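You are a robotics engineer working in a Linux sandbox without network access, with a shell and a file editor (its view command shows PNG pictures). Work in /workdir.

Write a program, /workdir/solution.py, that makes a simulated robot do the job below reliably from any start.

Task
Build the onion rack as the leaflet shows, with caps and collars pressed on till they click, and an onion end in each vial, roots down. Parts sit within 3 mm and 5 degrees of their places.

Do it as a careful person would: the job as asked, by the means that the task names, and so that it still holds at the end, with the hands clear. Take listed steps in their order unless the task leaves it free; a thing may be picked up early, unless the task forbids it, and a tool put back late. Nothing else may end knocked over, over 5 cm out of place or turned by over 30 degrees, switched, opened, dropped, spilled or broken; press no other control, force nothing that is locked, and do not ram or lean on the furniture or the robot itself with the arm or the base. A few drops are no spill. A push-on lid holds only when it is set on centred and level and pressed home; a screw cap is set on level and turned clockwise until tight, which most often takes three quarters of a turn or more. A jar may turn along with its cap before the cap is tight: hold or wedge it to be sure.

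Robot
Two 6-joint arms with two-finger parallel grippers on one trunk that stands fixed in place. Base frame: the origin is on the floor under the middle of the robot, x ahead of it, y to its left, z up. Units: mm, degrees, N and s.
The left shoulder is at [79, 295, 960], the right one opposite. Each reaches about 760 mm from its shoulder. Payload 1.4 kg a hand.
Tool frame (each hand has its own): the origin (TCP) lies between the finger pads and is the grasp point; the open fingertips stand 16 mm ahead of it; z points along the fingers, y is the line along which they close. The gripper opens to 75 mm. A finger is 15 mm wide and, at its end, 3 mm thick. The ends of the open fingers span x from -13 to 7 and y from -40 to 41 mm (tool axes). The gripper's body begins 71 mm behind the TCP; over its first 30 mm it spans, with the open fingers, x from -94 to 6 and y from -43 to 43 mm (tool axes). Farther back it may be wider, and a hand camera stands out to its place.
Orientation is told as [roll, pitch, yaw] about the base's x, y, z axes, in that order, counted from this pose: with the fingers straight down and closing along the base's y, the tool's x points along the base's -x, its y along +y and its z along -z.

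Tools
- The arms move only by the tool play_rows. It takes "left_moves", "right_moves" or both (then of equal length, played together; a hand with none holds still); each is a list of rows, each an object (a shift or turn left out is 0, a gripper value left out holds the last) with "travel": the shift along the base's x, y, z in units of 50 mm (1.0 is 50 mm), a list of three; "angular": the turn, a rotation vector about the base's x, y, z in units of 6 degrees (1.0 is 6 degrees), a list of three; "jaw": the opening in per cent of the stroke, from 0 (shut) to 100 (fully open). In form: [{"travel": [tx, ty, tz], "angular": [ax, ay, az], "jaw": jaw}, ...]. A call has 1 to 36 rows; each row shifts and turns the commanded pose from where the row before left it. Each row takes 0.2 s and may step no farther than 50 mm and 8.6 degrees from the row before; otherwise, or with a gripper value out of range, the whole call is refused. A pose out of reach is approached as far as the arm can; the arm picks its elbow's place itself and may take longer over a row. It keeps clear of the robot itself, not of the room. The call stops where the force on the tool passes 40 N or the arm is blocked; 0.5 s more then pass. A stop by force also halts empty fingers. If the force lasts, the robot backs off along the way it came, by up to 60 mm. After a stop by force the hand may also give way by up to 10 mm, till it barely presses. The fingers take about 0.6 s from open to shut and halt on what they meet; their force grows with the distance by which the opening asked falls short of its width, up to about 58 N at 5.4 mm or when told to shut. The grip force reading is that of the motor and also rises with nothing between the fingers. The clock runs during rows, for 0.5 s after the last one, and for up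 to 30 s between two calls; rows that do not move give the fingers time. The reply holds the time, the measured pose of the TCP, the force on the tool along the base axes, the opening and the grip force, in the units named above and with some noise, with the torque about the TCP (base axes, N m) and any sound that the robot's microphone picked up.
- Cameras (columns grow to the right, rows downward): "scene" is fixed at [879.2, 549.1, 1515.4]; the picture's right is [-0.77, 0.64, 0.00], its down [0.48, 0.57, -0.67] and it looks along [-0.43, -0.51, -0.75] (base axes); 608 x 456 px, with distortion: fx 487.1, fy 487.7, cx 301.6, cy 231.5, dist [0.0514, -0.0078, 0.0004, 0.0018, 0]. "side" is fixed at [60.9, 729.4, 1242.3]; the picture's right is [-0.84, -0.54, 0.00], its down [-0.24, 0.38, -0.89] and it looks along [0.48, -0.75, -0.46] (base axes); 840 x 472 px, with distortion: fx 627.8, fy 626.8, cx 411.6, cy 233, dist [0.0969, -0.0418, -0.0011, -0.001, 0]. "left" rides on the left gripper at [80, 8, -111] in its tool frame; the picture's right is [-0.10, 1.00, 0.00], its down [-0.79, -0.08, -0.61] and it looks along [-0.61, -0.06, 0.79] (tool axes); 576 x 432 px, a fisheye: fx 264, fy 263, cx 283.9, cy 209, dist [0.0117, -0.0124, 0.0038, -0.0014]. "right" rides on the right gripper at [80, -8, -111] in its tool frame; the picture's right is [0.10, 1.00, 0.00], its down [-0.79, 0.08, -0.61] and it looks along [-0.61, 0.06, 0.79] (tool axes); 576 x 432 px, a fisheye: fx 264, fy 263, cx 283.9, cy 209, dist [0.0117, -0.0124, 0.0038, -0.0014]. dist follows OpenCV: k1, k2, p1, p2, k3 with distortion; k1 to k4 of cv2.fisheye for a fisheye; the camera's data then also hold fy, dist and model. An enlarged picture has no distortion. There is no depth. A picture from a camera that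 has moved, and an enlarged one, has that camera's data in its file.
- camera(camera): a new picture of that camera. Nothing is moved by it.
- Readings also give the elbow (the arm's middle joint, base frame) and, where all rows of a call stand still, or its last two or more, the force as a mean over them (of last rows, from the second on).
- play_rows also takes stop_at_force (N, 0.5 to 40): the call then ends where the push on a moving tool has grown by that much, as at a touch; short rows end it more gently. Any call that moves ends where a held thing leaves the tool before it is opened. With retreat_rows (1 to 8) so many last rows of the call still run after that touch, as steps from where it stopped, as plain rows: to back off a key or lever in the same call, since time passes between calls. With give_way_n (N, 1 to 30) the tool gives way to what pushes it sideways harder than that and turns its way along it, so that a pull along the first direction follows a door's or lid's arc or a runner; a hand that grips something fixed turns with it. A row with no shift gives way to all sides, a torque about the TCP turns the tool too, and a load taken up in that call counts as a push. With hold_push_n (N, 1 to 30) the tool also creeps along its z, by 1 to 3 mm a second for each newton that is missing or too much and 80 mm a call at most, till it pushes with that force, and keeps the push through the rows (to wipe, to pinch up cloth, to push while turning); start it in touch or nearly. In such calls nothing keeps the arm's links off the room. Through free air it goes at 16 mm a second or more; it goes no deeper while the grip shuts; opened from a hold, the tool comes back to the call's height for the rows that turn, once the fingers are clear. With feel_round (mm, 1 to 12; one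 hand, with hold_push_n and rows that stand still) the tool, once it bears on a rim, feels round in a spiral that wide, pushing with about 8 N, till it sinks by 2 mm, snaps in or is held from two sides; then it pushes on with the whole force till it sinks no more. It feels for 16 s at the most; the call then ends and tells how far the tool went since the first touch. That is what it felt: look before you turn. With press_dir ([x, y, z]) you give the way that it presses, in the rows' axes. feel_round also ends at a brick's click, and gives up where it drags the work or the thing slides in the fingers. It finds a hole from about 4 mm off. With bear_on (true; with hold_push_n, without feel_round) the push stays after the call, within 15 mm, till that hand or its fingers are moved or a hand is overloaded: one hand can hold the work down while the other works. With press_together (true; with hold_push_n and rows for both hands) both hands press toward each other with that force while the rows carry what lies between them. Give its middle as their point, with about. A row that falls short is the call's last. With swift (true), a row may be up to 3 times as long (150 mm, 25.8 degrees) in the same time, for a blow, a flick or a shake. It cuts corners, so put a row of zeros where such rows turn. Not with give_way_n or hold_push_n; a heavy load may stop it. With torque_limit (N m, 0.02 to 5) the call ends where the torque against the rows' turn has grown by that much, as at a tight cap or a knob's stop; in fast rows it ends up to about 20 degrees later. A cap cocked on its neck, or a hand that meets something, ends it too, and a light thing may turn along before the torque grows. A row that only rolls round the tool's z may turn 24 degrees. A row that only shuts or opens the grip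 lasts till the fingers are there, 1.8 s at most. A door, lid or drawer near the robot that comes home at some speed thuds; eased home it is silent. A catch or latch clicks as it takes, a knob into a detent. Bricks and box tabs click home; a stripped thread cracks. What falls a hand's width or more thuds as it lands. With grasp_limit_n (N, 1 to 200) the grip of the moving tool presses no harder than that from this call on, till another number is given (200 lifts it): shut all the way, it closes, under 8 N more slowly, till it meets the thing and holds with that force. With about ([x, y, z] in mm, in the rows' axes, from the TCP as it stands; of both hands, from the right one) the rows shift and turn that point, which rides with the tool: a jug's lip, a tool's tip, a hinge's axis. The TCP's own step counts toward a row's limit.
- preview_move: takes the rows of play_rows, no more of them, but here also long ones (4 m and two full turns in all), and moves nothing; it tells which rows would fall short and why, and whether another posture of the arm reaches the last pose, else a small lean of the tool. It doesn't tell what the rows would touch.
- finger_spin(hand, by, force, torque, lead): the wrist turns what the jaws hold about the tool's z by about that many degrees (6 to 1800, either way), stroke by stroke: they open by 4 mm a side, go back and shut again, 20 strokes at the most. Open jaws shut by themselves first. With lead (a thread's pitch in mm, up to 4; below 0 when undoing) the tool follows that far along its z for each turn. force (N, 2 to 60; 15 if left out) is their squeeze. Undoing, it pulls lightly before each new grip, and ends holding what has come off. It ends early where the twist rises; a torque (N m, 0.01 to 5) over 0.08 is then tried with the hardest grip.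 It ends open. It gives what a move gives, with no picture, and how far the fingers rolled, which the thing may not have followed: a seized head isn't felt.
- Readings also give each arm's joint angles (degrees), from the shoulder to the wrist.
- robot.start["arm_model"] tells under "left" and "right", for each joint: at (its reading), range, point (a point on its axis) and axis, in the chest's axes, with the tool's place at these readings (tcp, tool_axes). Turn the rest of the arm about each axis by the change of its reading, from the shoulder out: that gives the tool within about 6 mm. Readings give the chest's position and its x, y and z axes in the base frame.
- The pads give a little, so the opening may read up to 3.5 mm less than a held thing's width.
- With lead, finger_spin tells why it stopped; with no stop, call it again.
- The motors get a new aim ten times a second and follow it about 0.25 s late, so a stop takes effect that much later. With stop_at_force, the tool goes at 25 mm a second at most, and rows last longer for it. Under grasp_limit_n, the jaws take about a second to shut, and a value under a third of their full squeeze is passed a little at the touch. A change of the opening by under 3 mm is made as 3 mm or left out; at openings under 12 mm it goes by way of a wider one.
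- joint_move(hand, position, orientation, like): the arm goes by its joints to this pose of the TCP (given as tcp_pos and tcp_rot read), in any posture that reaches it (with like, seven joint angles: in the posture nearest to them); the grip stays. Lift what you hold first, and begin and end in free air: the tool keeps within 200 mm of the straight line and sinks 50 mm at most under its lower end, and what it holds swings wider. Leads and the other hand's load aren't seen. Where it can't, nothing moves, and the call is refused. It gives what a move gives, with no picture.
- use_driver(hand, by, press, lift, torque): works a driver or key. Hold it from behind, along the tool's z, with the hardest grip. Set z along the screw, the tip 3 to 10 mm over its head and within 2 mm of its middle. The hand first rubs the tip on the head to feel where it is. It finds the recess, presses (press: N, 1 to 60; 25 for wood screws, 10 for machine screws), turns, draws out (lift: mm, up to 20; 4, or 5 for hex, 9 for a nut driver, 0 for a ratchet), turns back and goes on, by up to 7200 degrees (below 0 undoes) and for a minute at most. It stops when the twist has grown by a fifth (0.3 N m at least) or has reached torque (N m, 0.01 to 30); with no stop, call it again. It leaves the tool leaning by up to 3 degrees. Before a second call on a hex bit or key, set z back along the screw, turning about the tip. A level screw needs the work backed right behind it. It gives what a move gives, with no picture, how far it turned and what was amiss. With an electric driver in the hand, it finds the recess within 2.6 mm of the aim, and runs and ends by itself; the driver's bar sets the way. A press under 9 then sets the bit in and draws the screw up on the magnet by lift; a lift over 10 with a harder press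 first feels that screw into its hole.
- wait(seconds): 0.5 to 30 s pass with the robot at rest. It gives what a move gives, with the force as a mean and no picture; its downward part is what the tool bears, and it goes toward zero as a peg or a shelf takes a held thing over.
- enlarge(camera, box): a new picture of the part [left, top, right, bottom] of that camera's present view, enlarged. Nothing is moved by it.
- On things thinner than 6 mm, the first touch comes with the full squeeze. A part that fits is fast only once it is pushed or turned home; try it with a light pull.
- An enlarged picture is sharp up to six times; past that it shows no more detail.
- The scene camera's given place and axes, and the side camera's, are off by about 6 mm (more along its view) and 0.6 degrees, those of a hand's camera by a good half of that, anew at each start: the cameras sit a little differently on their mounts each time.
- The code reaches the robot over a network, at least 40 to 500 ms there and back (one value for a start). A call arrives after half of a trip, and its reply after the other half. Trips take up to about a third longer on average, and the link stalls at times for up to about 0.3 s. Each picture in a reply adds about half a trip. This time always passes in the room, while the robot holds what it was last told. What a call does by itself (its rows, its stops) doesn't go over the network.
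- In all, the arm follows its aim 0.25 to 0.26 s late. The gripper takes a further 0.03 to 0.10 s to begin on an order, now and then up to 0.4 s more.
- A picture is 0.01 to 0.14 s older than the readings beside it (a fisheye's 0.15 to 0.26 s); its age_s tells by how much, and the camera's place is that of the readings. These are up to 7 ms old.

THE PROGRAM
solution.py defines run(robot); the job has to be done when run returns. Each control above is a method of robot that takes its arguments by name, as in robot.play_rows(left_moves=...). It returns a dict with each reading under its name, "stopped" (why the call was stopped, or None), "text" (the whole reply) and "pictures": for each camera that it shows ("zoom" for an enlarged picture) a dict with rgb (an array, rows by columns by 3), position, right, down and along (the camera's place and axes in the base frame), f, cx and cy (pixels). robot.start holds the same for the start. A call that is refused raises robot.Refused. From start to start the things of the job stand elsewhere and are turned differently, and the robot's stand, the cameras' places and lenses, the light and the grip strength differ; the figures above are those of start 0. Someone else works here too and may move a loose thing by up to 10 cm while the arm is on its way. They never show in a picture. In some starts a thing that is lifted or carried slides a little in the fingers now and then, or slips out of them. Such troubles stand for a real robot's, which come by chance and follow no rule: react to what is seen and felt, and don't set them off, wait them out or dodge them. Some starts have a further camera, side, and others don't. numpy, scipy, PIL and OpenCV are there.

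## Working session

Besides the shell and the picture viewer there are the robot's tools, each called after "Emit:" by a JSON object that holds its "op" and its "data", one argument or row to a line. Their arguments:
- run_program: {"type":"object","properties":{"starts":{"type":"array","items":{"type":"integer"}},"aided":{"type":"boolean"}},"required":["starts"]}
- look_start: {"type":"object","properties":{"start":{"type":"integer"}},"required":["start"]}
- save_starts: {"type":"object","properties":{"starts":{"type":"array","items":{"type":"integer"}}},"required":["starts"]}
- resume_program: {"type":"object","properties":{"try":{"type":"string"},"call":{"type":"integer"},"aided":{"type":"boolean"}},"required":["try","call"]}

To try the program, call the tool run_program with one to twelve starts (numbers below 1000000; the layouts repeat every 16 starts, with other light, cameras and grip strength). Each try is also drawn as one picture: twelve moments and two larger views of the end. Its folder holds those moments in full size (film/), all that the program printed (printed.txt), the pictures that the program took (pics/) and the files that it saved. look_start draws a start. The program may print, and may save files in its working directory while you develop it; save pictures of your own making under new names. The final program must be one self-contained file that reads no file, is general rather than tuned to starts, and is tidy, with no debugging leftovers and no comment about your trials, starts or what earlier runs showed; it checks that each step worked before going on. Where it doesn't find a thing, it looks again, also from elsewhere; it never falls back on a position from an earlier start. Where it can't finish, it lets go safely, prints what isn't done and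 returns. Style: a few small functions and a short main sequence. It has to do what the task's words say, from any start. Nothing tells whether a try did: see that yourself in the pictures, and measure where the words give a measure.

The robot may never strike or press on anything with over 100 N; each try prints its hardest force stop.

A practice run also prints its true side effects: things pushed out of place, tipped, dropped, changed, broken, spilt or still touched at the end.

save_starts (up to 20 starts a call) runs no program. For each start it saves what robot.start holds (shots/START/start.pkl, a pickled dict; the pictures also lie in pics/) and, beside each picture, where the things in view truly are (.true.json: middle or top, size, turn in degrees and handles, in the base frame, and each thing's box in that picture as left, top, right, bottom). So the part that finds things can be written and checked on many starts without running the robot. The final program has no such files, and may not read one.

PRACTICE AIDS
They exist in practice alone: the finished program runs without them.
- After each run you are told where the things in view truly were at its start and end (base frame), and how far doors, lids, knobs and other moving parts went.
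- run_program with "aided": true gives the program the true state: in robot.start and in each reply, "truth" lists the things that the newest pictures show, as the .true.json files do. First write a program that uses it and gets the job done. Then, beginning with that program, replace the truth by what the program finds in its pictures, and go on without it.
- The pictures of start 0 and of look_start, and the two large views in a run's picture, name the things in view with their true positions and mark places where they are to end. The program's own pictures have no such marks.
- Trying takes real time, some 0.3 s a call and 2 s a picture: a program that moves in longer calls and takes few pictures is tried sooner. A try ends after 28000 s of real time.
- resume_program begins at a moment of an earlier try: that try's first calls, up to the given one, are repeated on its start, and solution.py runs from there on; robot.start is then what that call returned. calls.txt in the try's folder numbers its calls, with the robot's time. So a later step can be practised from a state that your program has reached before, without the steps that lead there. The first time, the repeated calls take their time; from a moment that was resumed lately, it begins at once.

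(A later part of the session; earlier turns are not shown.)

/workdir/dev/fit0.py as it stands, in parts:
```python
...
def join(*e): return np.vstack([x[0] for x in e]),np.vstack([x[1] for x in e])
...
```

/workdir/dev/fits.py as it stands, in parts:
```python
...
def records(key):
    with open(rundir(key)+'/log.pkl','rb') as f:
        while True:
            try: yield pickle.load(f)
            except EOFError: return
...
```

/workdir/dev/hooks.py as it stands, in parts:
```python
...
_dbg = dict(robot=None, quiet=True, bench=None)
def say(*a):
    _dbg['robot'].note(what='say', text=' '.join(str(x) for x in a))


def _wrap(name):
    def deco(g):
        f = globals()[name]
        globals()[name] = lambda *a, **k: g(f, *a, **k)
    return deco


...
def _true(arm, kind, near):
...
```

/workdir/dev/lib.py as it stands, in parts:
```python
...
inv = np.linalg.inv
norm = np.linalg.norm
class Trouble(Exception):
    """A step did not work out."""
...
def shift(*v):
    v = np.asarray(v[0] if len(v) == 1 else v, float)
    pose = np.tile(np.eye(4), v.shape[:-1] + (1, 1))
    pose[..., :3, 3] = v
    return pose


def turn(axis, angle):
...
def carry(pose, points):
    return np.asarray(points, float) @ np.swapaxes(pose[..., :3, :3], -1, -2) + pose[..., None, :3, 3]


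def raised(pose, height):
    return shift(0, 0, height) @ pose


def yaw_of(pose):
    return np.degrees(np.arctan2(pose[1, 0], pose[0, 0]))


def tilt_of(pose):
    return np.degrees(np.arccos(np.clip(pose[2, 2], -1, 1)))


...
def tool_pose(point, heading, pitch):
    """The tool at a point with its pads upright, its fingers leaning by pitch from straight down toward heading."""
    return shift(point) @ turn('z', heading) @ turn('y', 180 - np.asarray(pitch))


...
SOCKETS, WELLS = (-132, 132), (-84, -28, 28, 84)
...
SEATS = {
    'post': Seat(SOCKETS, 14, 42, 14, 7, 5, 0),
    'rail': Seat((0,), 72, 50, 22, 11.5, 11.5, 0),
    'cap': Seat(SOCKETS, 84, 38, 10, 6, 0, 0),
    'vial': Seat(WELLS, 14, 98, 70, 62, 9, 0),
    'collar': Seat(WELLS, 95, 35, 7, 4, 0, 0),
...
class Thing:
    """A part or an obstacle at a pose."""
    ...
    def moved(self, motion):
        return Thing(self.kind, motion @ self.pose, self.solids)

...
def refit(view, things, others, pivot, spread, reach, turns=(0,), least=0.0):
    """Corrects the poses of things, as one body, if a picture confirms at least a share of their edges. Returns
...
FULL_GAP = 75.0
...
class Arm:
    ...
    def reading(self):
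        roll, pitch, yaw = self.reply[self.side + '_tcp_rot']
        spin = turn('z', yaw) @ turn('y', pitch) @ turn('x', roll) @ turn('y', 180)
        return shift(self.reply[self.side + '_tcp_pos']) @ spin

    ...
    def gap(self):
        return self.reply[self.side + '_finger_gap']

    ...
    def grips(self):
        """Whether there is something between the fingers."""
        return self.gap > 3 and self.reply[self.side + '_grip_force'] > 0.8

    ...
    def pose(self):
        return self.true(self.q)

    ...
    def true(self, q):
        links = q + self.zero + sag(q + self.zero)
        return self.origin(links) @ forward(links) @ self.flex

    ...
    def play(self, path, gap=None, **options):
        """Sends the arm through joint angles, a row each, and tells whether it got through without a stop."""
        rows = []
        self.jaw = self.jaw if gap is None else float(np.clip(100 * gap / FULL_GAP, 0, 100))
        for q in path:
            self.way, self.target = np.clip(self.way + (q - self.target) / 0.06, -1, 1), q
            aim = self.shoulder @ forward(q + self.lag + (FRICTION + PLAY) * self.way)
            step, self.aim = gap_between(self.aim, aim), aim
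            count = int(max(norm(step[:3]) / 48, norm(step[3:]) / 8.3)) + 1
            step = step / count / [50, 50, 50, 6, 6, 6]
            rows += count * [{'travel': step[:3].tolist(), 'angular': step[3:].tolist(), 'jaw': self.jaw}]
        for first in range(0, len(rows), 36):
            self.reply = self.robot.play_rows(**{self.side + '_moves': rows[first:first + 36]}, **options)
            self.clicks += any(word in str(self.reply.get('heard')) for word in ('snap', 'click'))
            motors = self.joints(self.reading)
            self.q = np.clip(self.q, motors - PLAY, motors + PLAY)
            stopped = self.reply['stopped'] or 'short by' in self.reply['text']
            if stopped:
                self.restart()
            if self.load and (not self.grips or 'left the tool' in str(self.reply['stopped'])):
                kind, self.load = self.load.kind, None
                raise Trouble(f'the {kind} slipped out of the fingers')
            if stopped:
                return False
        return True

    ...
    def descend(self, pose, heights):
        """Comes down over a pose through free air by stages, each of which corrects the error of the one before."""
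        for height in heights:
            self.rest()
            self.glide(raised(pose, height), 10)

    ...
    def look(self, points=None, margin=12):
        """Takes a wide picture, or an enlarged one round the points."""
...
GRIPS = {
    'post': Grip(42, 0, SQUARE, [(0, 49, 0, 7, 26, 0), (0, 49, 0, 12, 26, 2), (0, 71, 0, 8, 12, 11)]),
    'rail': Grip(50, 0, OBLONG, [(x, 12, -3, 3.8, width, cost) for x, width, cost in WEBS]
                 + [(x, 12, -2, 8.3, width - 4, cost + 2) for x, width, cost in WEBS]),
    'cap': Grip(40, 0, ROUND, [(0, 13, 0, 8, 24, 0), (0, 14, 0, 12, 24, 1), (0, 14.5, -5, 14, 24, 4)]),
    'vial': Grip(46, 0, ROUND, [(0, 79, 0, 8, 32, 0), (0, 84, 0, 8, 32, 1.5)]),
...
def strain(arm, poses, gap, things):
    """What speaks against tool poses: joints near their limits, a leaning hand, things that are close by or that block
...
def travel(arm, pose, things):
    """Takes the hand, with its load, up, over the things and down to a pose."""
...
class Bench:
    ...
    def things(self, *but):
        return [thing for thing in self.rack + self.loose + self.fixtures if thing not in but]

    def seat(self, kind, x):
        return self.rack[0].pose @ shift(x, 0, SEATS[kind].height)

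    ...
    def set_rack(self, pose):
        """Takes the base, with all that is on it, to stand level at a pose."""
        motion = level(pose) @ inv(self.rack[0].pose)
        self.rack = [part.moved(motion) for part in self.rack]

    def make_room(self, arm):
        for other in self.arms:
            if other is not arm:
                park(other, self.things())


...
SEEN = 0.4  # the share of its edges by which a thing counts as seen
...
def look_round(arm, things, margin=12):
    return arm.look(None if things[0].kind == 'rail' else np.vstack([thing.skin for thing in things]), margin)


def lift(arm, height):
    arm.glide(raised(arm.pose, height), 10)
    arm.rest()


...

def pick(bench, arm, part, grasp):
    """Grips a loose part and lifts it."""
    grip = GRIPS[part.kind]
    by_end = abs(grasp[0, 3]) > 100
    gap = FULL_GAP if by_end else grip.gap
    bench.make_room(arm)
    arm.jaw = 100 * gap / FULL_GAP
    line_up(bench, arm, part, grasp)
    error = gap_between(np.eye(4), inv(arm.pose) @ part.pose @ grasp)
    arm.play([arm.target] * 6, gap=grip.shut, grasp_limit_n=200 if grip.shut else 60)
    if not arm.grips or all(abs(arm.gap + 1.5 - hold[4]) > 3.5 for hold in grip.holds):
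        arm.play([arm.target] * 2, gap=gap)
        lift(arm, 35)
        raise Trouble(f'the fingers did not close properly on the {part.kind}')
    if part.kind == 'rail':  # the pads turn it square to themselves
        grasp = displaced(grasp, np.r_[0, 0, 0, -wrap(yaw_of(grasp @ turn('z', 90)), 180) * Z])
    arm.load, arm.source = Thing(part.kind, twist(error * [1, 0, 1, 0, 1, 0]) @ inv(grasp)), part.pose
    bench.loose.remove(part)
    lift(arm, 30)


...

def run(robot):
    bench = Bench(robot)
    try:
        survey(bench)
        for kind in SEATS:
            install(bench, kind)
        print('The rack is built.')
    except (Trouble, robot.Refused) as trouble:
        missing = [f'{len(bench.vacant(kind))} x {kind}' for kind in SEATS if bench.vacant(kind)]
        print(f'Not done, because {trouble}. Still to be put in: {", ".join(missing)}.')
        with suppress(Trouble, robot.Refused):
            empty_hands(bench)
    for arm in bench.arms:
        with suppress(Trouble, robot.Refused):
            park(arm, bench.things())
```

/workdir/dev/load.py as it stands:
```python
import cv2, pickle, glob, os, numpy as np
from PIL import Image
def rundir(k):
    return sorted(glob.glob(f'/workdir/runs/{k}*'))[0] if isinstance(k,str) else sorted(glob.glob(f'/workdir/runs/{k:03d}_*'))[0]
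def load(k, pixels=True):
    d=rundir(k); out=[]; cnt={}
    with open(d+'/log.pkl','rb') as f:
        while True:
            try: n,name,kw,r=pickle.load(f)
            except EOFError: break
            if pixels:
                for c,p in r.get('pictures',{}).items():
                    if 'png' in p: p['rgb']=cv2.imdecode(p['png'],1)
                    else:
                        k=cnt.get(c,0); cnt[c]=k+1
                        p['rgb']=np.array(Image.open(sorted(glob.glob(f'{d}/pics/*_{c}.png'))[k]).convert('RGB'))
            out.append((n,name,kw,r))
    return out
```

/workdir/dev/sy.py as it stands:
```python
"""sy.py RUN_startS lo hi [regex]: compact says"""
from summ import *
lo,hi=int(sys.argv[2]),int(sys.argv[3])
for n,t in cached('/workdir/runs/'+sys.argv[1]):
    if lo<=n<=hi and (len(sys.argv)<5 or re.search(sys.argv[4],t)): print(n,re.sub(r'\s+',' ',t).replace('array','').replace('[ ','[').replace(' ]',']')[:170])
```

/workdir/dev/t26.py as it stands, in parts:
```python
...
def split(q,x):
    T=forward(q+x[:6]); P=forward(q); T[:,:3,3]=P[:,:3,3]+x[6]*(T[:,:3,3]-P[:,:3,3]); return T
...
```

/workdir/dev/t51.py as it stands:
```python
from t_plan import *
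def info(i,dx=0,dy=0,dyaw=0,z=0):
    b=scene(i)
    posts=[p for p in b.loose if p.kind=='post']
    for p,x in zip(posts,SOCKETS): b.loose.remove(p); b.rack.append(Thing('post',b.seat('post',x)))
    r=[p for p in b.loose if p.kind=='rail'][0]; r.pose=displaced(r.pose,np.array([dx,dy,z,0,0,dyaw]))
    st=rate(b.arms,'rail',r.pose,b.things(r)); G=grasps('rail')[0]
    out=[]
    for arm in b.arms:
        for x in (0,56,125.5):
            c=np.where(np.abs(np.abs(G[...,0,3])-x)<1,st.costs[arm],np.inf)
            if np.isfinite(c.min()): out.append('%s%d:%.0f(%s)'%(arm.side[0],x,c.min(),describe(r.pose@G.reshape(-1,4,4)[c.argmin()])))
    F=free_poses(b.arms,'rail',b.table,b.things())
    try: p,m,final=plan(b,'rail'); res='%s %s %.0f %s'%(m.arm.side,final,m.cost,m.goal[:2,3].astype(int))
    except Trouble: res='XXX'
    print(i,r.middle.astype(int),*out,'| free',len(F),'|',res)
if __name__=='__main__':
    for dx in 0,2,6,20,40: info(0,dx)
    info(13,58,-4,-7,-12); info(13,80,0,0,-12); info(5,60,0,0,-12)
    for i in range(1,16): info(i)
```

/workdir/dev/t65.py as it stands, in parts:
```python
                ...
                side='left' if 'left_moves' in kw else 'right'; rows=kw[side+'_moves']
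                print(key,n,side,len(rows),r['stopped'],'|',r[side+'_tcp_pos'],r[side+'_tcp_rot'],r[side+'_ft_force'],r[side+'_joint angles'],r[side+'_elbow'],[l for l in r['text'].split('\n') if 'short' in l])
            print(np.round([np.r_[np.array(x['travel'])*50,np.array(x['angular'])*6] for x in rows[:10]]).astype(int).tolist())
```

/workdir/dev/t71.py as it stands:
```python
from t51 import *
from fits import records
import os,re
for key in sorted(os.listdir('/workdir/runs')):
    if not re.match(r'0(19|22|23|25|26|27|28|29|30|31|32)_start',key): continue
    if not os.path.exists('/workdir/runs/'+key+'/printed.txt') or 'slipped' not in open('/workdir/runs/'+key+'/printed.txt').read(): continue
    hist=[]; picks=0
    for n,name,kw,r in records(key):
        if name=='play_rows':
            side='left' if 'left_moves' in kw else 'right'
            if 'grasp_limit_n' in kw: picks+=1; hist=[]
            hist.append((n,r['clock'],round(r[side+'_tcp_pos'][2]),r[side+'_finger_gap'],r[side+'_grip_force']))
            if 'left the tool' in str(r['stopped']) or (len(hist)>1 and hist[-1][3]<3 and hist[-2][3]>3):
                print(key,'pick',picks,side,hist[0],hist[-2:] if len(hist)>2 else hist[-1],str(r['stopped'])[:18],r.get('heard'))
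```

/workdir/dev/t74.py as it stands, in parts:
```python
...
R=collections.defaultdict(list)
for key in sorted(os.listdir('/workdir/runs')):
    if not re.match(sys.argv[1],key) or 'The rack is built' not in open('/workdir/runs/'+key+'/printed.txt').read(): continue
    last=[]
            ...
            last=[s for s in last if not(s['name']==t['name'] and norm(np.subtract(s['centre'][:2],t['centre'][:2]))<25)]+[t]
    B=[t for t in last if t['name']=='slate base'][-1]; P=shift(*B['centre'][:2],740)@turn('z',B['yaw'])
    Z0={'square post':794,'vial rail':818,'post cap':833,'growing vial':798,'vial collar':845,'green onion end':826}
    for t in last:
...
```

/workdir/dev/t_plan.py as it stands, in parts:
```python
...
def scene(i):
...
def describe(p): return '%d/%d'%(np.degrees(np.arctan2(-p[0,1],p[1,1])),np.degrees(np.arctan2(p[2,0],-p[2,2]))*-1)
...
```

```bash
cd /workdir/dev; export OMP_NUM_THREADS=1 OPENBLAS_NUM_THREADS=1; cat > t75.py <<'E'
from t51 import *
from fits import records
import os,re,collections
R=[]
for key in sorted(os.listdir('/workdir/runs')):
    if not re.match(sys.argv[1],key) or 'The rack is built' not in open('/workdir/runs/'+key+'/printed.txt').read(): continue
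    last=[]
    for n,name,kw,r in records(key):
        for t in r.get('truth',[]) if isinstance(r,dict) else []:
            last=[s for s in last if not(s['name']==t['name'] and norm(np.subtract(s['centre'][:2],t['centre'][:2]))<25)]+[t]
    V=np.array([t['centre'][:2] for t in last if t['name']=='growing vial' and t['centre'][2]==798])
    B=[t for t in last if t['name']=='slate base'][-1]; P=shift(*B['centre'][:2],740)@turn('z',B['yaw']); W=carry(P,[(x,0,0) for x in WELLS])[:,:2]
    for t in last:
        if 'onion' in t['name'] and abs(t['centre'][2]-826)<4:
            d=t['centre'][:2]-V; d=d[norm(d,axis=1).argmin()]; e=t['centre'][:2]-W; e=e[norm(e,axis=1).argmin()]
            if norm(d)<8: R.append((*d,*e,t['tilt'],t['centre'][2]))
R=np.array(R); print(len(R)); d2=(R[:,:2]**2).sum(1).round().astype(int)
for lo,hi in (0,0),(1,1),(2,9): print('tilt',lo,hi,sorted(collections.Counter(d2[(R[:,4]>=lo)&(R[:,4]<=hi)].tolist()).items()))
print('mean',R[:,:4].mean(0),'sd',R[:,:4].std(0),collections.Counter(R[:,5].tolist()),collections.Counter(R[:,4].tolist()))
e=norm(R[:,2:4],axis=1); print('vs base',np.histogram(e,np.arange(0,5,.5))[0])
rng=np.random.default_rng(0); N=100000
for r in 2.2,2.5,2.8,3.1:
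    a=rng.uniform(0,7,N); rad=r*rng.uniform(0,1,N)**.4; o=rng.uniform(0,1,(N,2)); d=np.round(o+rad[:,None]*np.c_[np.cos(a),np.sin(a)])-np.round(o)
    c=collections.Counter((d**2).sum(1).astype(int).tolist()); print(r,[(k,round(v*(R[:,4]==0).sum()/N)) for k,v in sorted(c.items())])
E
python t75.py '0(19|22|23|27|28|29|32)_start'
```

```text
279
tilt 0 0 [(0, 14), (1, 37), (2, 42), (4, 29), (5, 48), (8, 10), (9, 4), (10, 4)]
tilt 1 1 [(1, 1), (4, 5), (5, 25), (8, 12), (9, 6), (10, 4), (13, 1)]
tilt 2 9 [(0, 5), (1, 2), (2, 2), (4, 3), (5, 9), (8, 7), (9, 4), (10, 3), (13, 2)]
mean [0.25 0.1  0.55 0.03] sd [1.52 1.38 1.58 1.35] Counter({827.0: 147, 826.0: 132}) Counter({0.0: 188, 1.0: 54, 2.0: 21, 3.0: 6, 6.0: 5, 5.0: 3, 7.0: 2})
vs base [13 31 45 43 66 44 30  7  0]
2.2 [(0, 7), (1, 43), (2, 48), (4, 36), (5, 49), (8, 3), (9, 1), (10, 0)]
2.5 [(0, 5), (1, 31), (2, 36), (4, 36), (5, 61), (8, 9), (9, 5), (10, 4), (13, 0)]
2.8 [(0, 4), (1, 23), (2, 27), (4, 32), (5, 61), (8, 16), (9, 11), (10, 13), (13, 2)]
3.1 [(0, 3), (1, 18), (2, 21), (4, 25), (5, 53), (8, 20), (9, 17), (10, 25), (13, 6), (16, 0), (17, 0), (18, 0)]
```

```bash
cd /workdir
python - <<'E'
def sub(p,a,b):
    s=open(p).read(); assert s.count(a)==1,(p,a); open(p,'w').write(s.replace(a,b))
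sub('src/8_handle.py','''def pick(bench, arm, part, grasp):''','''def squeeze(arm, grip):
    arm.play([arm.target] * 6, gap=grip.shut, grasp_limit_n=200 if grip.shut else 60)


def pick(bench, arm, part, grasp):''')
sub('src/8_handle.py','''    arm.play([arm.target] * 6, gap=grip.shut, grasp_limit_n=200 if grip.shut else 60)
    if not arm.grips''','''    squeeze(arm, grip)
    if not arm.grips''')
s=open('src/8_handle.py').read()
s+='''

def stands_true(bench, arm, onion):
    """Looks whether an onion stands upright in the middle of its vial, along the line in which the fingers close."""
    view = look_round(arm, [onion])
    sure = refit(view, bench.rack, (), shift(onion.middle), [4, 4, 3, 0.5, 0.5, 1], 10, (0, -1.5, 1.5), SEEN) > 0.5
    seen, opaque = Thing('onion', onion.pose), [part for part in bench.rack if part.kind not in ('vial', 'onion')]
    share = refit(view, [seen], opaque, shift(onion.middle), [2, 2, 1, 3, 3, 0.01], 3)
    off, lean = np.array([seen.middle - onion.middle, seen.pose[:3, 2] - onion.pose[:3, 2]]) @ arm.pose[:3, 1]
    return sure and share > SEEN and abs(off) < 1.5 and abs(np.degrees(lean)) < 2.5


def straighten(bench, onion, heading):
    """Pinches an onion's top lightly over the middle of its vial till, seen from a heading, it stands true."""
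    bench.set_rack(bench.rack[0].pose)
    grip, headings = GRIPS['onion'], heading + yaw_of(inv(onion.pose) @ bench.rack[0].pose) + np.array([[0], [180]])
    pinches = (tool_pose([0, 0, 113], headings, np.arange(10, 61, 5)) @ shift(0, 0, -8)).reshape(-1, 4, 4)
    costs = {arm: strain(arm, onion.pose @ pinches, grip.gap, bench.things(onion)) for arm in bench.arms}
    arm = min(costs, key=lambda arm: costs[arm].min())
    if not np.isfinite(costs[arm].min()):
        return False
    pinch = pinches[costs[arm].argmin()]
    bench.make_room(arm)
    arm.jaw = 100 * grip.gap / FULL_GAP
    travel(arm, raised(onion.pose @ pinch, 38), bench.things())
    for _ in range(4):
        if stands_true(bench, arm, onion):
            return True
        arm.descend(onion.pose @ pinch, [20, 8, 0])
        squeeze(arm, grip)
        arm.play([arm.target] * 2, gap=grip.gap)
        lift(arm, 38)
    return stands_true(bench, arm, onion)
'''
open('src/8_handle.py','w').write(s)
sub('src/7_survey.py','''        self.rack = [part.moved(motion) for part in self.rack]
''','''        for part in self.rack:
            part.pose = motion @ part.pose
''')
sub('src/9_job.py','''def run(robot):''','''def true_up(bench):
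    """Makes sure, from two sides, that each onion stands upright in the middle of its vial."""
    onions = [part for part in bench.rack if part.kind == 'onion']
    if not all([straighten(bench, onion, heading) for heading, onion in product((45, 135), onions)]):
        raise Trouble('an onion is not seen to stand upright in the middle of its vial')


def run(robot):''')
sub('src/9_job.py','''        print('The rack is built.')''','''        true_up(bench)
        print('The rack is built.')''')
sub('src/9_job.py','''{", ".join(missing)}.''','''{", ".join(missing) or "nothing"}.''')
E
cat >> dev/hooks.py <<'E'


@_wrap('stands_true')
def _(f, bench, arm, onion):
    _dbg['shares'] = []; r = f(bench, arm, onion); y = arm.pose[:3, 1]; t = _true(arm, 'onion', onion.middle); d = _dbg['last'][1]
    say('  TRUE?', arm.side[0], int(r), 'x %.0f' % (inv(bench.rack[0].pose) @ onion.pose)[0, 3], 'pitch %.0f' % (180 - tilt_of(arm.pose)), 'shares %.2f %.2f' % tuple(_dbg['shares']), 'off %.1f lean %.1f' % (d[:3] @ y, np.cross(d[3:], Z) @ y),
        'true off %.1f (%.1f) tilt %d' % (t[0] @ y, norm(t[0][:2]), t[1]) if t else '')
    return r
E
./build.sh dev/logger.py dev/hooks.py; awk 'length>120' dev/lib.py; cd dev; export OMP_NUM_THREADS=1 OPENBLAS_NUM_THREADS=1; cat > t76.py <<'E'
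from t_plan import *
for i in range(16):
    b=scene(i); b.loose=[]; o=[]
    for k in SEATS: b.rack+=[Thing(k,b.seat(k,x)@turn('z',33*(k=='onion'))) for x in SEATS[k].places]
    for heading in 45,135:
        for onion in b.rack[-4:]:
            headings=heading + yaw_of(inv(onion.pose) @ b.rack[0].pose) + np.array([[0], [180]])
            pinches = (tool_pose([0, 0, 113], headings, np.arange(10, 61, 5)) @ shift(0, 0, -8)).reshape(-1, 4, 4)
            costs = {arm: strain(arm, onion.pose @ pinches, 28, b.things(onion)) for arm in b.arms}
            arm = min(costs, key=lambda arm: costs[arm].min()); o.append('%s%.0f(%s)'%(arm.side[0],costs[arm].min(),describe(onion.pose@pinches[costs[arm].argmin()])))
    print(i,*o)
E
python t76.py
```

```text
0 l1(-40/25) l1(-40/29) l1(-40/40) l1(-40/45) r1(50/34) r1(50/29) r1(50/25) r1(50/25)
1 l0(-46/20) l1(-46/25) l1(-46/29) l1(-46/40) r0(43/20) r0(43/20) r0(43/15) r1(43/15)
2 r1(-49/15) l1(-49/40) l1(-49/34) l1(-49/25) r1(40/15) r1(40/15) r0(40/20) r0(40/20)
3 l1(-46/29) l1(-46/34) l1(-46/40) r1(-46/15) r1(43/20) r1(43/20) r1(43/20) r1(43/15)
4 l0(-43/20) l1(-43/25) l1(-43/34) r1(-43/9) r0(47/20) r0(47/15) r1(47/15) r1(47/15)
5 l1(-51/34) l1(-51/40) l1(-51/45) l2(-51/50) r1(38/40) r1(38/29) r1(38/25) r1(38/25)
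6 l0(-38/20) l0(-38/20) l1(-38/25) l1(-38/34) r1(52/20) r1(52/20) r1(52/20) r1(52/15)
7 l1(-55/20) l1(-55/20) l1(-55/20) l1(-55/25) r1(35/34) r1(35/25) r0(35/20) r0(35/20)
8 l1(-43/25) l1(-43/29) l1(-43/40) l1(-43/45) r1(46/29) r1(46/25) r1(46/20) r1(46/20)
9 l0(-43/15) l0(-43/20) l0(-43/20) l1(-43/20) r1(46/25) r0(46/20) r0(46/20) r0(46/15)
10 l0(-38/20) l1(-38/25) l1(-38/34) r1(-38/15) r1(52/20) r1(52/20) r1(52/15) r1(52/15)
11 l1(-27/20) l0(-27/20) l0(-27/15) l0(-27/15) r1(63/20) r1(63/20) r1(63/20) r1(63/25)
12 l1(-43/25) l1(-43/29) l1(-43/34) l1(-43/45) r1(47/29) r1(47/25) r1(47/20) r1(47/20)
13 l2(-57/50) l1(-57/45) l1(-57/34) l1(-57/34) r1(33/20) r0(33/20) r1(33/25) r1(33/29)
14 r1(-39/15) l1(-39/34) l1(-39/25) l0(-39/20) r1(50/15) r1(50/20) r1(50/20) r1(50/20)
15 l1(-57/40) l1(-57/34) l1(-57/29) l1(-57/25) r0(32/15) r0(32/15) r0(32/20) r0(32/20)
```

Emit:
{"op": "run_program", "data": {
  "starts": [172,173,174,175,177,181],
  "aided": true
}}

```text
start 172: the program ran to its end; ended at 962 s after 525 calls; force stops 0; side effects: none; picture: runs/035_start172/film.png
truly, at the start (base frame, mm): slate base middle [506.0, -56.0, 754.0], turned -88.0 degrees; square post middle [418.0, -6.0, 780.0], turned 107.0 degrees; square post middle [502.0, 235.0, 780.0], turned -7.0 degrees; vial rail middle [622.0, -103.0, 758.0], turned -87.0 degrees; growing vial middle [350.0, 284.0, 784.0], turned -72.0 degrees; green onion end middle [455.0, -295.0, 759.0], turned -69.0 degrees; growing vial middle [387.0, 176.0, 784.0], turned -87.0 degrees; green onion end middle [469.0, -332.0, 759.0], turned -69.0 degrees; growing vial middle [472.0, 294.0, 784.0], turned -67.0 degrees; green onion end middle [484.0, -369.0, 759.0], turned -69.0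 degrees; growing vial middle [495.0, 167.0, 784.0], turned 152.0 degrees; green onion end middle [498.0, -407.0, 759.0], turned -69.0 degrees; post cap middle [558.0, 135.0, 749.0], turned 157.0 degrees; post cap middle [634.0, 119.0, 749.0], turned -161.0 degrees; vial collar middle [346.0, -30.0, 749.0], turned -88.0 degrees; vial collar middle [654.0, -373.0, 749.0], turned 135.0 degrees
truly, at the end (base frame, mm): slate base middle [506.0, -56.0, 754.0], turned -88.0 degrees; square post middle [511.0, -188.0, 794.0], turned 92.0 degrees; square post middle [501.0, 75.0, 794.0], turned 2.0 degrees; vial rail middle [505.0, -56.0, 818.0], turned -88.0 degrees; growing vial middle [509.0, -140.0, 798.0], turned -97.0 degrees; green onion end middle [503.0, -29.0, 826.0], turned -69.0 degrees; growing vial middle [507.0, -84.0, 798.0], turned -116.0 degrees; green onion end middle [501.0, 29.0, 826.0], turned -61.0 degrees; growing vial middle [502.0, 28.0, 798.0], turned -99.0 degrees; green onion end middle [506.0, -85.0, 826.0], turned -57.0 degrees; growing vial middle [504.0, -28.0, 798.0], turned 137.0 degrees; green onion end middle [510.0, -141.0, 826.0], turned -54.0 degrees; post cap middle [501.0, 75.0, 833.0], turned 120.0 degrees; post cap middle [511.0, -188.0, 833.0], turned -168.0 degrees; vial collar middle [502.0, 28.0, 845.0], turned -64.0 degrees; vial collar middle [504.0, -28.0, 845.0], turned 176.0 degrees
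The rack is built.

start 173: the program ran to its end; ended at 1012 s after 503 calls; force stops 0; side effects: none; picture: runs/035_start173/film.png
truly, at the start (base frame, mm): slate base middle [514.0, -100.0, 754.0], turned 78.0 degrees; square post middle [570.0, 195.0, 780.0], turned -35.0 degrees; square post middle [674.0, 234.0, 780.0], turned 151.0 degrees; vial rail middle [671.0, -71.0, 758.0], turned -90.0 degrees; growing vial middle [395.0, 320.0, 784.0], turned -87.0 degrees; green onion end middle [552.0, -335.0, 759.0], turned -96.0 degrees; growing vial middle [497.0, 116.0, 784.0], turned -60.0 degrees; green onion end middle [548.0, -374.0, 759.0], turned -96.0 degrees; growing vial middle [481.0, 268.0, 784.0], turned -176.0 degrees; green onion end middle [544.0, -414.0, 759.0], turned -96.0 degrees; growing vial middle [500.0, 208.0, 784.0], turned 67.0 degrees; green onion end middle [540.0, -454.0, 759.0], turned -96.0 degrees; post cap middle [650.0, 168.0, 749.0], turned -51.0 degrees; post cap middle [634.0, 115.0, 749.0], turned 92.0 degrees; vial collar middle [426.0, -460.0, 749.0], turned -14.0 degrees; vial collar middle [392.0, -235.0, 749.0], turned 102.0 degrees
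truly, at the end (base frame, mm): slate base middle [513.0, -100.0, 754.0], turned 78.0 degrees; square post middle [541.0, 28.0, 794.0], turned -12.0 degrees; square post middle [486.0, -230.0, 794.0], turned 168.0 degrees; vial rail middle [513.0, -100.0, 818.0], turned -102.0 degrees; growing vial middle [495.0, -183.0, 798.0], turned -98.0 degrees; green onion end middle [531.0, -18.0, 826.0], turned -117.0 degrees; growing vial middle [531.0, -18.0, 798.0], turned -68.0 degrees; green onion end middle [518.0, -74.0, 826.0], turned -128.0 degrees; growing vial middle [508.0, -128.0, 798.0], turned 143.0 degrees; green onion end middle [497.0, -183.0, 826.0], turned -159.0 degrees; growing vial middle [520.0, -72.0, 798.0], turned 45.0 degrees; green onion end middle [508.0, -126.0, 826.0], turned -138.0 degrees; post cap middle [486.0, -230.0, 833.0], turned -63.0 degrees; post cap middle [541.0, 28.0, 833.0], turned 80.0 degrees; vial collar middle [495.0, -183.0, 845.0], turned 22.0 degrees; vial collar middle [520.0, -72.0, 845.0], turned 142.0 degrees
The rack is built.

start 174: the program ran to its end; ended at 980 s after 546 calls; force stops 0; side effects: none; picture: runs/035_start174/film.png
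truly, at the start (base frame, mm): slate base middle [462.0, -95.0, 754.0], turned 95.0 degrees; square post middle [527.0, 219.0, 780.0], turned -2.0 degrees; square post middle [368.0, 40.0, 780.0], turned 171.0 degrees; vial rail middle [638.0, -103.0, 758.0], turned -89.0 degrees; growing vial middle [356.0, 309.0, 784.0], turned 100.0 degrees; green onion end middle [524.0, -336.0, 759.0], turned -124.0 degrees; growing vial middle [335.0, 125.0, 784.0], turned -64.0 degrees; green onion end middle [502.0, -370.0, 759.0], turned -124.0 degrees; growing vial middle [385.0, 247.0, 784.0], turned -82.0 degrees; green onion end middle [479.0, -403.0, 759.0], turned -124.0 degrees; growing vial middle [497.0, 124.0, 784.0], turned -168.0 degrees; green onion end middle [457.0, -436.0, 759.0], turned -124.0 degrees; post cap middle [544.0, 115.0, 749.0], turned 90.0 degrees; post cap middle [635.0, 148.0, 749.0], turned 133.0 degrees; vial collar middle [349.0, -241.0, 749.0], turned 19.0 degrees; vial collar middle [325.0, -486.0, 749.0], turned 158.0 degrees
truly, at the end (base frame, mm): slate base middle [462.0, -95.0, 754.0], turned 95.0 degrees; square post middle [450.0, 36.0, 794.0], turned 5.0 degrees; square post middle [475.0, -227.0, 794.0], turned 95.0 degrees; vial rail middle [462.0, -96.0, 818.0], turned -85.0 degrees; growing vial middle [470.0, -179.0, 798.0], turned 26.0 degrees; green onion end middle [471.0, -178.0, 826.0], turned -42.0 degrees; growing vial middle [465.0, -123.0, 798.0], turned -96.0 degrees; green onion end middle [458.0, -66.0, 826.0], turned -134.0 degrees; growing vial middle [460.0, -67.0, 798.0], turned -126.0 degrees; green onion end middle [465.0, -123.0, 826.0], turned -137.0 degrees; growing vial middle [454.0, -11.0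, 798.0], turned 168.0 degrees; green onion end middle [455.0, -12.0, 826.0], turned -122.0 degrees; post cap middle [475.0, -227.0, 833.0], turned 35.0 degrees; post cap middle [450.0, 36.0, 833.0], turned 120.0 degrees; vial collar middle [465.0, -123.0, 845.0], turned 34.0 degrees; vial collar middle [470.0, -179.0, 845.0], turned -161.0 degrees
The rack is built.

start 175: the program ran to its end; ended at 1102 s after 477 calls; force stops 0; side effects: none; picture: runs/035_start175/film.png
truly, at the start (base frame, mm): slate base middle [449.0, -111.0, 754.0], turned 77.0 degrees; square post middle [351.0, 92.0, 780.0], turned 55.0 degrees; square post middle [615.0, 199.0, 780.0], turned 76.0 degrees; vial rail middle [625.0, -96.0, 758.0], turned -92.0 degrees; growing vial middle [360.0, 248.0, 784.0], turned 162.0 degrees; green onion end middle [540.0, -391.0, 759.0], turned -79.0 degrees; growing vial middle [394.0, 183.0, 784.0], turned -104.0 degrees; green onion end middle [548.0, -430.0, 759.0], turned -79.0 degrees; growing vial middle [517.0, 233.0, 784.0], turned -60.0 degrees; green onion end middle [556.0, -470.0, 759.0], turned -79.0 degrees; growing vial middle [464.0, 146.0, 784.0], turned -70.0 degrees; green onion end middle [565.0, -509.0, 759.0], turned -79.0 degrees; post cap middle [630.0, 108.0, 749.0], turned 34.0 degrees; post cap middle [560.0, 70.0, 749.0], turned 113.0 degrees; vial collar middle [419.0, -535.0, 749.0], turned 55.0 degrees; vial collar middle [364.0, -369.0, 749.0], turned -68.0 degrees
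truly, at the end (base frame, mm): slate base middle [449.0, -111.0, 754.0], turned 77.0 degrees; square post middle [420.0, -239.0, 794.0], turned -13.0 degrees; square post middle [479.0, 18.0, 794.0], turned 77.0 degrees; vial rail middle [449.0, -110.0, 818.0], turned -103.0 degrees; growing vial middle [430.0, -193.0, 798.0], turned 140.0 degrees; green onion end middle [469.0, -29.0, 826.0], turned -103.0 degrees; growing vial middle [443.0, -138.0, 798.0], turned -137.0 degrees; green onion end middle [454.0, -82.0, 826.0], turned -91.0 degrees; growing vial middle [455.0, -84.0, 798.0], turned -95.0 degrees; green onion end middle [442.0, -138.0, 826.0], turned -98.0 degrees; growing vial middle [468.0, -29.0, 798.0], turned -94.0 degrees; green onion end middle [430.0, -194.0, 826.0], turned -149.0 degrees; post cap middle [420.0, -239.0, 833.0], turned 11.0 degrees; post cap middle [479.0, 18.0, 833.0], turned 90.0 degrees; vial collar middle [443.0, -138.0, 845.0], turned 110.0 degrees; vial collar middle [430.0, -193.0, 845.0], turned -28.0 degrees
The rack is built.

start 177: the program ran to its end; ended at 886 s after 490 calls; force stops 0; side effects: none; picture: runs/035_start177/film.png
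truly, at the start (base frame, mm): slate base middle [424.0, -93.0, 754.0], turned -92.0 degrees; square post middle [339.0, 47.0, 780.0], turned 41.0 degrees; square post middle [731.0, 236.0, 780.0], turned -31.0 degrees; vial rail middle [573.0, -65.0, 758.0], turned -83.0 degrees; growing vial middle [282.0, 286.0, 784.0], turned 29.0 degrees; green onion end middle [451.0, -315.0, 759.0], turned -70.0 degrees; growing vial middle [375.0, 158.0, 784.0], turned -76.0 degrees; green onion end middle [465.0, -352.0, 759.0], turned -70.0 degrees; growing vial middle [310.0, 207.0, 784.0], turned -112.0 degrees; green onion end middle [478.0, -390.0, 759.0], turned -70.0 degrees; growing vial middle [466.0, 192.0, 784.0], turned -117.0 degrees; green onion end middle [492.0, -427.0, 759.0], turned -70.0 degrees; post cap middle [500.0, 96.0, 749.0], turned 82.0 degrees; post cap middle [592.0, 151.0, 749.0], turned -53.0 degrees; vial collar middle [476.0, -536.0, 749.0], turned 23.0 degrees; vial collar middle [603.0, -314.0, 749.0], turned -73.0 degrees
truly, at the end (base frame, mm): slate base middle [424.0, -93.0, 754.0], turned -92.0 degrees; square post middle [420.0, -225.0, 794.0], turned -2.0 degrees; square post middle [429.0, 39.0, 794.0], turned -2.0 degrees; vial rail middle [424.0, -94.0, 818.0], turned -92.0 degrees; growing vial middle [421.0, -177.0, 798.0], turned 16.0 degrees; green onion end middle [427.0, -10.0, 826.0], turned -97.0 degrees; growing vial middle [425.0, -65.0, 798.0], turned -106.0 degrees; green onion end middle [425.0, -67.0, 826.0], turned -121.0 degrees; growing vial middle [423.0, -121.0, 798.0], turned -145.0 degrees; green onion end middle [422.0, -121.0, 826.0], turned -117.0 degrees; growing vial middle [427.0, -9.0, 798.0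], turned -147.0 degrees; green onion end middle [421.0, -177.0, 826.0], turned -18.0 degrees; post cap middle [429.0, 39.0, 833.0], turned 60.0 degrees; post cap middle [420.0, -225.0, 833.0], turned -105.0 degrees; vial collar middle [423.0, -121.0, 845.0], turned 64.0 degrees; vial collar middle [425.0, -65.0, 845.0], turned -40.0 degrees
The rack is built.

start 181: the program ran to its end; ended at 1252 s after 649 calls; force stops 0; side effects: none; picture: runs/035_start181/film.png
truly, at the start (base frame, mm): slate base middle [553.0, -54.0, 754.0], turned -96.0 degrees; square post middle [365.0, 12.0, 780.0], turned -158.0 degrees; square post middle [401.0, 169.0, 780.0], turned -149.0 degrees; vial rail middle [669.0, -17.0, 758.0], turned -86.0 degrees; growing vial middle [433.0, 358.0, 784.0], turned -54.0 degrees; green onion end middle [588.0, -258.0, 759.0], turned -90.0 degrees; growing vial middle [457.0, 268.0, 784.0], turned -100.0 degrees; green onion end middle [588.0, -298.0, 759.0], turned -90.0 degrees; growing vial middle [530.0, 283.0, 784.0], turned -86.0 degrees; green onion end middle [588.0, -338.0, 759.0], turned -90.0 degrees; growing vial middle [624.0, 253.0, 784.0], turned 49.0 degrees; green onion end middle [588.0, -378.0, 759.0], turned -90.0 degrees; post cap middle [550.0, 173.0, 749.0], turned -147.0 degrees; post cap middle [616.0, 178.0, 749.0], turned -44.0 degrees; vial collar middle [443.0, -175.0, 749.0], turned -137.0 degrees; vial collar middle [629.0, -486.0, 749.0], turned -112.0 degrees
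truly, at the end (base frame, mm): slate base middle [553.0, -54.0, 754.0], turned -96.0 degrees; square post middle [539.0, -185.0, 794.0], turned 174.0 degrees; square post middle [567.0, 77.0, 794.0], turned -96.0 degrees; vial rail middle [553.0, -55.0, 818.0], turned -96.0 degrees; growing vial middle [544.0, -137.0, 798.0], turned -72.0 degrees; green onion end middle [548.0, -82.0, 826.0], turned -83.0 degrees; growing vial middle [550.0, -82.0, 798.0], turned -155.0 degrees; green onion end middle [561.0, 30.0, 826.0], turned -68.0 degrees; growing vial middle [561.0, 29.0, 798.0], turned -121.0 degrees; green onion end middle [556.0, -26.0, 826.0], turned -80.0 degrees; growing vial middle [556.0, -26.0, 798.0], turned 21.0 degrees; green onion end middle [545.0, -138.0, 826.0], turned -42.0 degrees; post cap middle [567.0, 77.0, 833.0], turned -162.0 degrees; post cap middle [539.0, -185.0, 833.0], turned -79.0 degrees; vial collar middle [556.0, -26.0, 845.0], turned -113.0 degrees; vial collar middle [561.0, 29.0, 845.0], turned -6.0 degrees
Looking again: the vial slipped out of the fingers.
Looking again: the onion is not where it was seen.
The rack is built.
```

```bash
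cd /workdir/dev; export OMP_NUM_THREADS=1 OPENBLAS_NUM_THREADS=1; for s in 172 173 174 175 177 181; do python sy.py 035_start$s 0 9999 'TRUE\?' | sed -e 's/ TRUE? / /' -e 's/shares //' -e 's/pitch /p/' -e 's/true off/T/' -e 's/^[0-9]* *//' -e 's/lean //' -e 's/off //' -e 's/tilt //' | tr '\n' '|'; echo; done; python t71.py 2>/dev/null | tail -0; sed -i "s/0(19|22|23|25|26|27|28|29|30|31|32)_start/'+sys.argv[1]+'/" t71.py; python t71.py 035 | head -1
```

```text
l 0 x 84 p25 0.56 0.90 -2.1 0.3 T -2.0 (3.1) 0|l 0 x 84 p25 0.54 0.86 -2.0 0.2 T -2.1 (3.1) 0|l 1 x 84 p26 0.53 0.91 -1.0 0.4 T -0.6 (2.3) 0|l 0 x 28 p29 0.58 0.78 3.0 -0.8 T 2.1 (2.2) 0|l 0 x 28 p30 0.57 0.82 -1.9 0.5 T -2.1 (2.2) 0|l 1 x 28 p30 0.56 0.82 -1.3 -0.8 T -2.1 (2.2) 0|l 0 x -28 p35 0.61 0.80 -1.9 0.6 T -2.8 (2.8) 1|l 1 x -28 p35 0.61 0.80 -1.0 -0.5 T -1.4 (1.4) 0|l 1 x -84 p46 0.64 0.78 0.9 -0.9 T -0.0 (1.5) 0|r 0 x 84 p30 0.59 0.83 1.6 -0.3 T 2.2 (2.3) 0|r 1 x 84 p29 0.60 0.85 0.8 0.5 T 2.2 (2.3) 0|r 1 x 28 p25 0.63 0.82 1.0 -0.5 T 0.8 (2.2) 0|r 1 x -28 p20 0.61 0.88 1.1 -0.7 T 0.0 (1.4) 0|r 1 x -84 p20 0.58 0.83 -0.9 -0.3 T -1.5 (1.5) 0|
l 1 x 84 p36 0.60 0.77 0.6 -0.8 T 0.4 (0.6) 0|l 1 x 28 p40 0.65 0.81 -1.2 -0.7 T -1.5 (1.6) 0|l 1 x -84 p51 0.67 0.86 0.8 0.0 T 1.1 (3.1) 1|l 1 x -28 p44 0.71 0.81 1.1 -0.5 T 0.9 (3.8) 3|r 1 x 84 p24 0.69 0.71 -0.7 1.5 T -0.4 (0.6) 0|r 1 x 28 p20 0.64 0.86 -0.4 -0.5 T -0.7 (1.6) 0|r 0 x -84 p20 0.59 0.85 -2.3 1.1 T -2.9 (3.1) 1|r 0 x -84 p20 0.59 0.90 -2.4 0.5 T -2.9 (3.1) 0|r 1 x -84 p20 0.59 0.89 -0.6 0.0 T -1.5 (1.7) 0|r 0 x -28 p21 0.60 0.85 -2.4 2.7 T -3.7 (3.8) 3|r 1 x -28 p19 0.62 0.92 1.1 0.0 T 0.7 (1.6) 0|
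l 0 x 84 p20 0.62 0.86 1.6 -0.0 T 1.3 (2.4) 0|l 0 x 84 p20 0.60 0.87 -1.8 -0.0 T -2.3 (2.8) 0|l 0 x 84 p21 0.61 0.86 -2.6 0.3 T -2.5 (2.8) 0|l 1 x 84 p21 0.60 0.84 0.6 -0.8 T -0.3 (0.7) 0|l 0 x 28 p30 0.64 0.85 2.4 -0.3 T 1.9 (2.2) 0|l 0 x 28 p30 0.65 0.82 2.3 -0.8 T 1.1 (1.2) 0|l 0 x 28 p31 0.64 0.83 -2.5 0.3 T -1.8 (2.0) 0|l 1 x 28 p30 0.65 0.88 -0.2 -0.4 T -1.2 (1.9) 0|l 0 x -28 p35 0.69 0.82 2.7 -0.7 T 2.4 (2.4) 0|l 1 x -28 p35 0.68 0.80 0.5 -0.6 T 0.3 (0.6) 0|r 1 x -84 p15 0.67 0.70 1.2 0.7 T 1.6 (1.8) 0|r 0 x 84 p19 0.62 0.80 -1.8 0.2 T -0.7 (0.8) 0|r 1 x 84 p20 0.62 0.74 -0.4 -1.3 T -0.7 (0.8) 0|r 0 x 28 p21 0.65 0.83 -1.9 0.8 T -1.6 (1.9) 0|r 0 x 28 p20 0.67 0.84 2.1 -0.7 T 1.9 (1.9) 1|r 0 x 28 p20 0.66 0.87 2.0 -0.3 T 1.9 (1.9) 1|r 1 x 28 p20 0.67 0.87 1.4 0.6 T 1.9 (1.9) 0|r 1 x -28 p20 0.63 0.85 0.4 0.5 T -0.5 (0.6) 0|r 1 x -84 p15 0.65 0.83 -0.3 0.5 T -0.9 (1.8) 0|
l 1 x 84 p25 0.64 0.87 1.1 -0.3 T 1.0 (1.1) 0|l 0 x 28 p30 0.66 0.82 2.2 -0.8 T 1.5 (1.9) 1|l 1 x 28 p30 0.67 0.77 0.7 -0.8 T -0.2 (2.2) 0|l 0 x -28 p34 0.71 0.83 2.1 -0.0 T 1.8 (1.8) 0|l 1 x -28 p34 0.70 0.81 -0.1 -0.6 T -0.4 (0.7) 0|l 0 x -84 p40 0.67 0.79 3.1 -0.9 T 2.6 (2.6) 0|l 1 x -84 p41 0.67 0.80 -0.6 -0.0 T -0.7 (1.2) 0|r 1 x 84 p20 0.72 0.85 -0.9 0.4 T -0.5 (1.1) 0|r 1 x 28 p20 0.73 0.85 1.5 0.4 T 2.1 (2.2) 0|r 1 x -28 p15 0.73 0.84 1.0 -0.1 T 0.6 (0.8) 0|r 1 x -84 p15 0.68 0.84 -0.8 0.1 T -0.9 (1.2) 0|
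l 1 x 84 p19 0.61 0.86 -0.8 0.1 T -0.6 (1.0) 0|l 0 x 28 p25 0.58 0.84 -0.0 -5.0 T 0.8 (1.0) 6|l 0 x 28 p25 0.62 0.78 2.9 -2.7 T 0.8 (2.2) 2|l 1 x 28 p24 0.63 0.87 0.1 -0.3 T -1.3 (3.2) 1|l 1 x -28 p30 0.67 0.68 0.6 -1.5 T -0.8 (1.0) 0|l 1 x -84 p34 0.67 0.85 0.4 -0.1 T 0.0 (2.8) 0|r 1 x 84 p20 0.64 0.79 -0.4 0.4 T -0.7 (1.0) 0|r 0 x 28 p20 0.68 0.85 -2.4 1.3 T -2.9 (3.2) 1|r 0 x 28 p20 0.68 0.83 -2.2 0.0 T -2.2 (2.2) 0|r 1 x 28 p20 0.67 0.83 -1.3 -0.1 T -1.5 (2.0) 0|r 1 x -28 p16 0.66 0.80 1.1 -0.6 T 0.7 (1.0) 0|r 0 x -84 p15 0.64 0.78 -2.1 -0.0 T -2.8 (2.8) 0|r 0 x -84 p16 0.64 0.84 -2.7 0.8 T -2.8 (2.8) 0|r 1 x -84 p16 0.63 0.83 0.1 0.8 T 0.0 (0.1) 0|
l 0 x 84 p35 0.66 0.89 2.0 -0.5 T 1.4 (2.3) 0|l 0 x 84 p35 0.63 0.82 -2.3 0.3 T -3.0 (3.1) 1|l 0 x 84 p35 0.61 0.87 -1.5 -0.3 T -2.2 (2.7) 0|l 0 x 84 p35 0.62 0.86 -1.6 -0.1 T -1.4 (2.5) 0|l 1 x 84 p35 0.61 0.81 -0.0 -0.6 T -1.4 (2.5) 0|l 1 x 28 p40 0.65 0.81 1.1 -0.4 T 0.2 (0.2) 0|l 0 x -28 p45 0.69 0.76 -1.8 -0.3 T -1.6 (1.6) 0|l 1 x -28 p45 0.71 0.73 -0.8 -0.3 T -1.4 (2.2) 0|l 0 x -84 p50 0.63 0.74 2.7 -0.9 T 2.4 (2.4) 0|l 1 x -84 p49 0.67 0.74 0.2 -0.1 T 0.3 (0.9) 0|r 0 x 84 p40 0.61 0.80 -2.5 0.3 T -2.1 (2.5) 0|r 0 x 84 p38 0.62 0.73 3.1 -0.9 T 2.3 (2.3) 0|r 1 x 84 p39 0.63 0.80 0.2 0.9 T 0.9 (0.9) 0|r 1 x 28 p36 0.64 0.79 -0.5 0.4 T 0.1 (0.2) 0|r 0 x -28 p25 0.64 0.84 -1.9 0.5 T -1.6 (2.2) 0|r 0 x -28 p24 0.63 0.83 2.0 -0.2 T 2.0 (2.2) 0|r 1 x -28 p25 0.63 0.85 1.1 0.3 T 1.2 (2.1) 0|r 1 x -84 p25 0.60 0.85 -0.9 -0.2 T -0.9 (0.9) 0|
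035_start181 pick 8 left (214, 378.9, 820, 31.4, 60.2) (215, 380.9, 848, 0.0, 41.8) stopped in row 6 ( None
```

```bash
cd /workdir/dev; export OMP_NUM_THREADS=1 OPENBLAS_NUM_THREADS=1; cat > t77.py <<'E'
from t51 import *
from fits import records
import os,re
rows=[]
for key in sorted(os.listdir('/workdir/runs')):
    if not re.match(sys.argv[1],key): continue
    last={}; look=None; pend=None
    for n,name,kw,r in records(key):
        if name=='play_rows':
            side='left' if 'left_moves' in kw else 'right'; last=dict(p=np.array(r[side+'_tcp_pos']),j=np.array(r[side+'_joint angles']),gap=r[side+'_finger_gap'],f=r[side+'_grip_force'])
            if look: look['seq'].append((last['p']-look['p'])@look['y'])
            if 'grasp_limit_n' in kw and look: pend=dict(look,sq=last,seq=list(look['seq']))
        if name=='note' and kw.get('what')=='align': al=kw
        if name=='note' and kw.get('what')=='say' and 'TRUE?' in kw['text']:
            w=kw['text'].split(); off=float(w[w.index('off')+1]); y=al['tool'][:3,1]; seat=al['things'][0][1]
            e0=(carry(al['tool'],[8*Z])[0]-seat[:3,3])@y
            if pend: rows.append((pend['off'],pend['e0'],*(pend['e0']+np.array(pend['seq'][:4])),off,e0,pend['sq']['gap'],pend['sq']['f']))
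            pend=None; look=dict(p=last['p'],y=y,e0=e0,off=off,seq=[]) if w[2]=='0' else None
R=np.array(rows); print('before e0 | stages.. squeeze | after, e0 after, gap, force'); print(R[:22]); print(len(R),'rms',np.sqrt((R[:,:8]**2).mean(0)),'res',np.std(R[:,6]-R[:,5]),np.corrcoef(R[:,6],R[:,5])[0,1])
E
python t77.py 035
```

```text
before e0 | stages.. squeeze | after, e0 after, gap, force
[[-2.1  -4.29 -0.07  1.8   0.14  0.14 -2.   -0.92  9.9   6.  ]
 [-2.   -0.92  0.18 -1.42 -2.62 -2.72 -1.    1.21  8.6  59.9 ]
 [ 3.   -1.27 -0.64 -0.93 -1.71 -1.02 -1.9  -1.31 10.2   1.2 ]
 [-1.9  -1.31 -1.43 -2.5  -4.5  -4.59 -1.3  -4.31  9.2   7.4 ]
 [-1.9  -1.2   1.31  1.37  1.75  1.75 -1.    0.65  9.6   5.1 ]
 [ 1.6  -6.78 -0.85  0.77 -0.04  0.09  0.8  -0.28  9.6   5.5 ]
 [-2.3  -0.53 -0.88  0.58 -0.19  0.12 -2.4  -3.11  9.6   4.  ]
 [-2.4  -3.11  0.26 -0.83 -0.89 -1.34 -0.6   0.69  8.9  52.6 ]
 [-2.4   0.09  0.98  0.07  0.43  0.21  1.1   2.23  8.9  53.5 ]
 [ 1.6   2.93  3.28  4.23  3.63  3.61 -1.8  -1.51  8.6  55.7 ]
 [-1.8  -1.51  1.4   2.9   0.29 -0.1  -2.6  -2.51 10.1   1.6 ]
 [-2.6  -2.51  0.55  2.39  0.6   1.08  0.6   1.17  8.6  56.  ]
 [ 2.4  -0.9  -3.32  0.27  1.26  2.86  2.3   1.35  8.6  55.7 ]
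 [ 2.3   1.35  1.02  0.18  0.42  0.32 -2.5  -3.86  9.7  25.6 ]
 [-2.5  -3.86  4.02  2.42  0.41  0.36 -0.2  -1.04  8.6  55.9 ]
 [ 2.7   1.1  -1.53  1.11  0.81  0.37  0.5  -1.72  8.6  56.1 ]
 [-1.8  -4.15  2.59 -0.37 -1.43 -1.82 -0.4  -1.62  9.7   6.1 ]
 [-1.9  -1.68 -0.42 -0.68  0.58  0.61  2.1   4.24  9.   55.9 ]
 [ 2.1   4.24  0.44  2.92  5.47  5.4   2.    2.43  8.6  56.2 ]
 [ 2.    2.43  1.59  0.84  0.71  1.17  1.4   1.28  9.   56.6 ]
 [ 2.2  -1.03 -0.91 -1.21 -1.97 -1.73  0.7  -1.36  9.7   7.2 ]
 [ 2.1  -1.04 -0.06 -1.67 -1.77 -0.93 -0.1  -1.11  9.   50.8 ]]
39 rms [2.23 2.95 1.69 1.73 1.97 2.08 1.61 2.46] res 2.1436370636367057 0.3084155064729959
```

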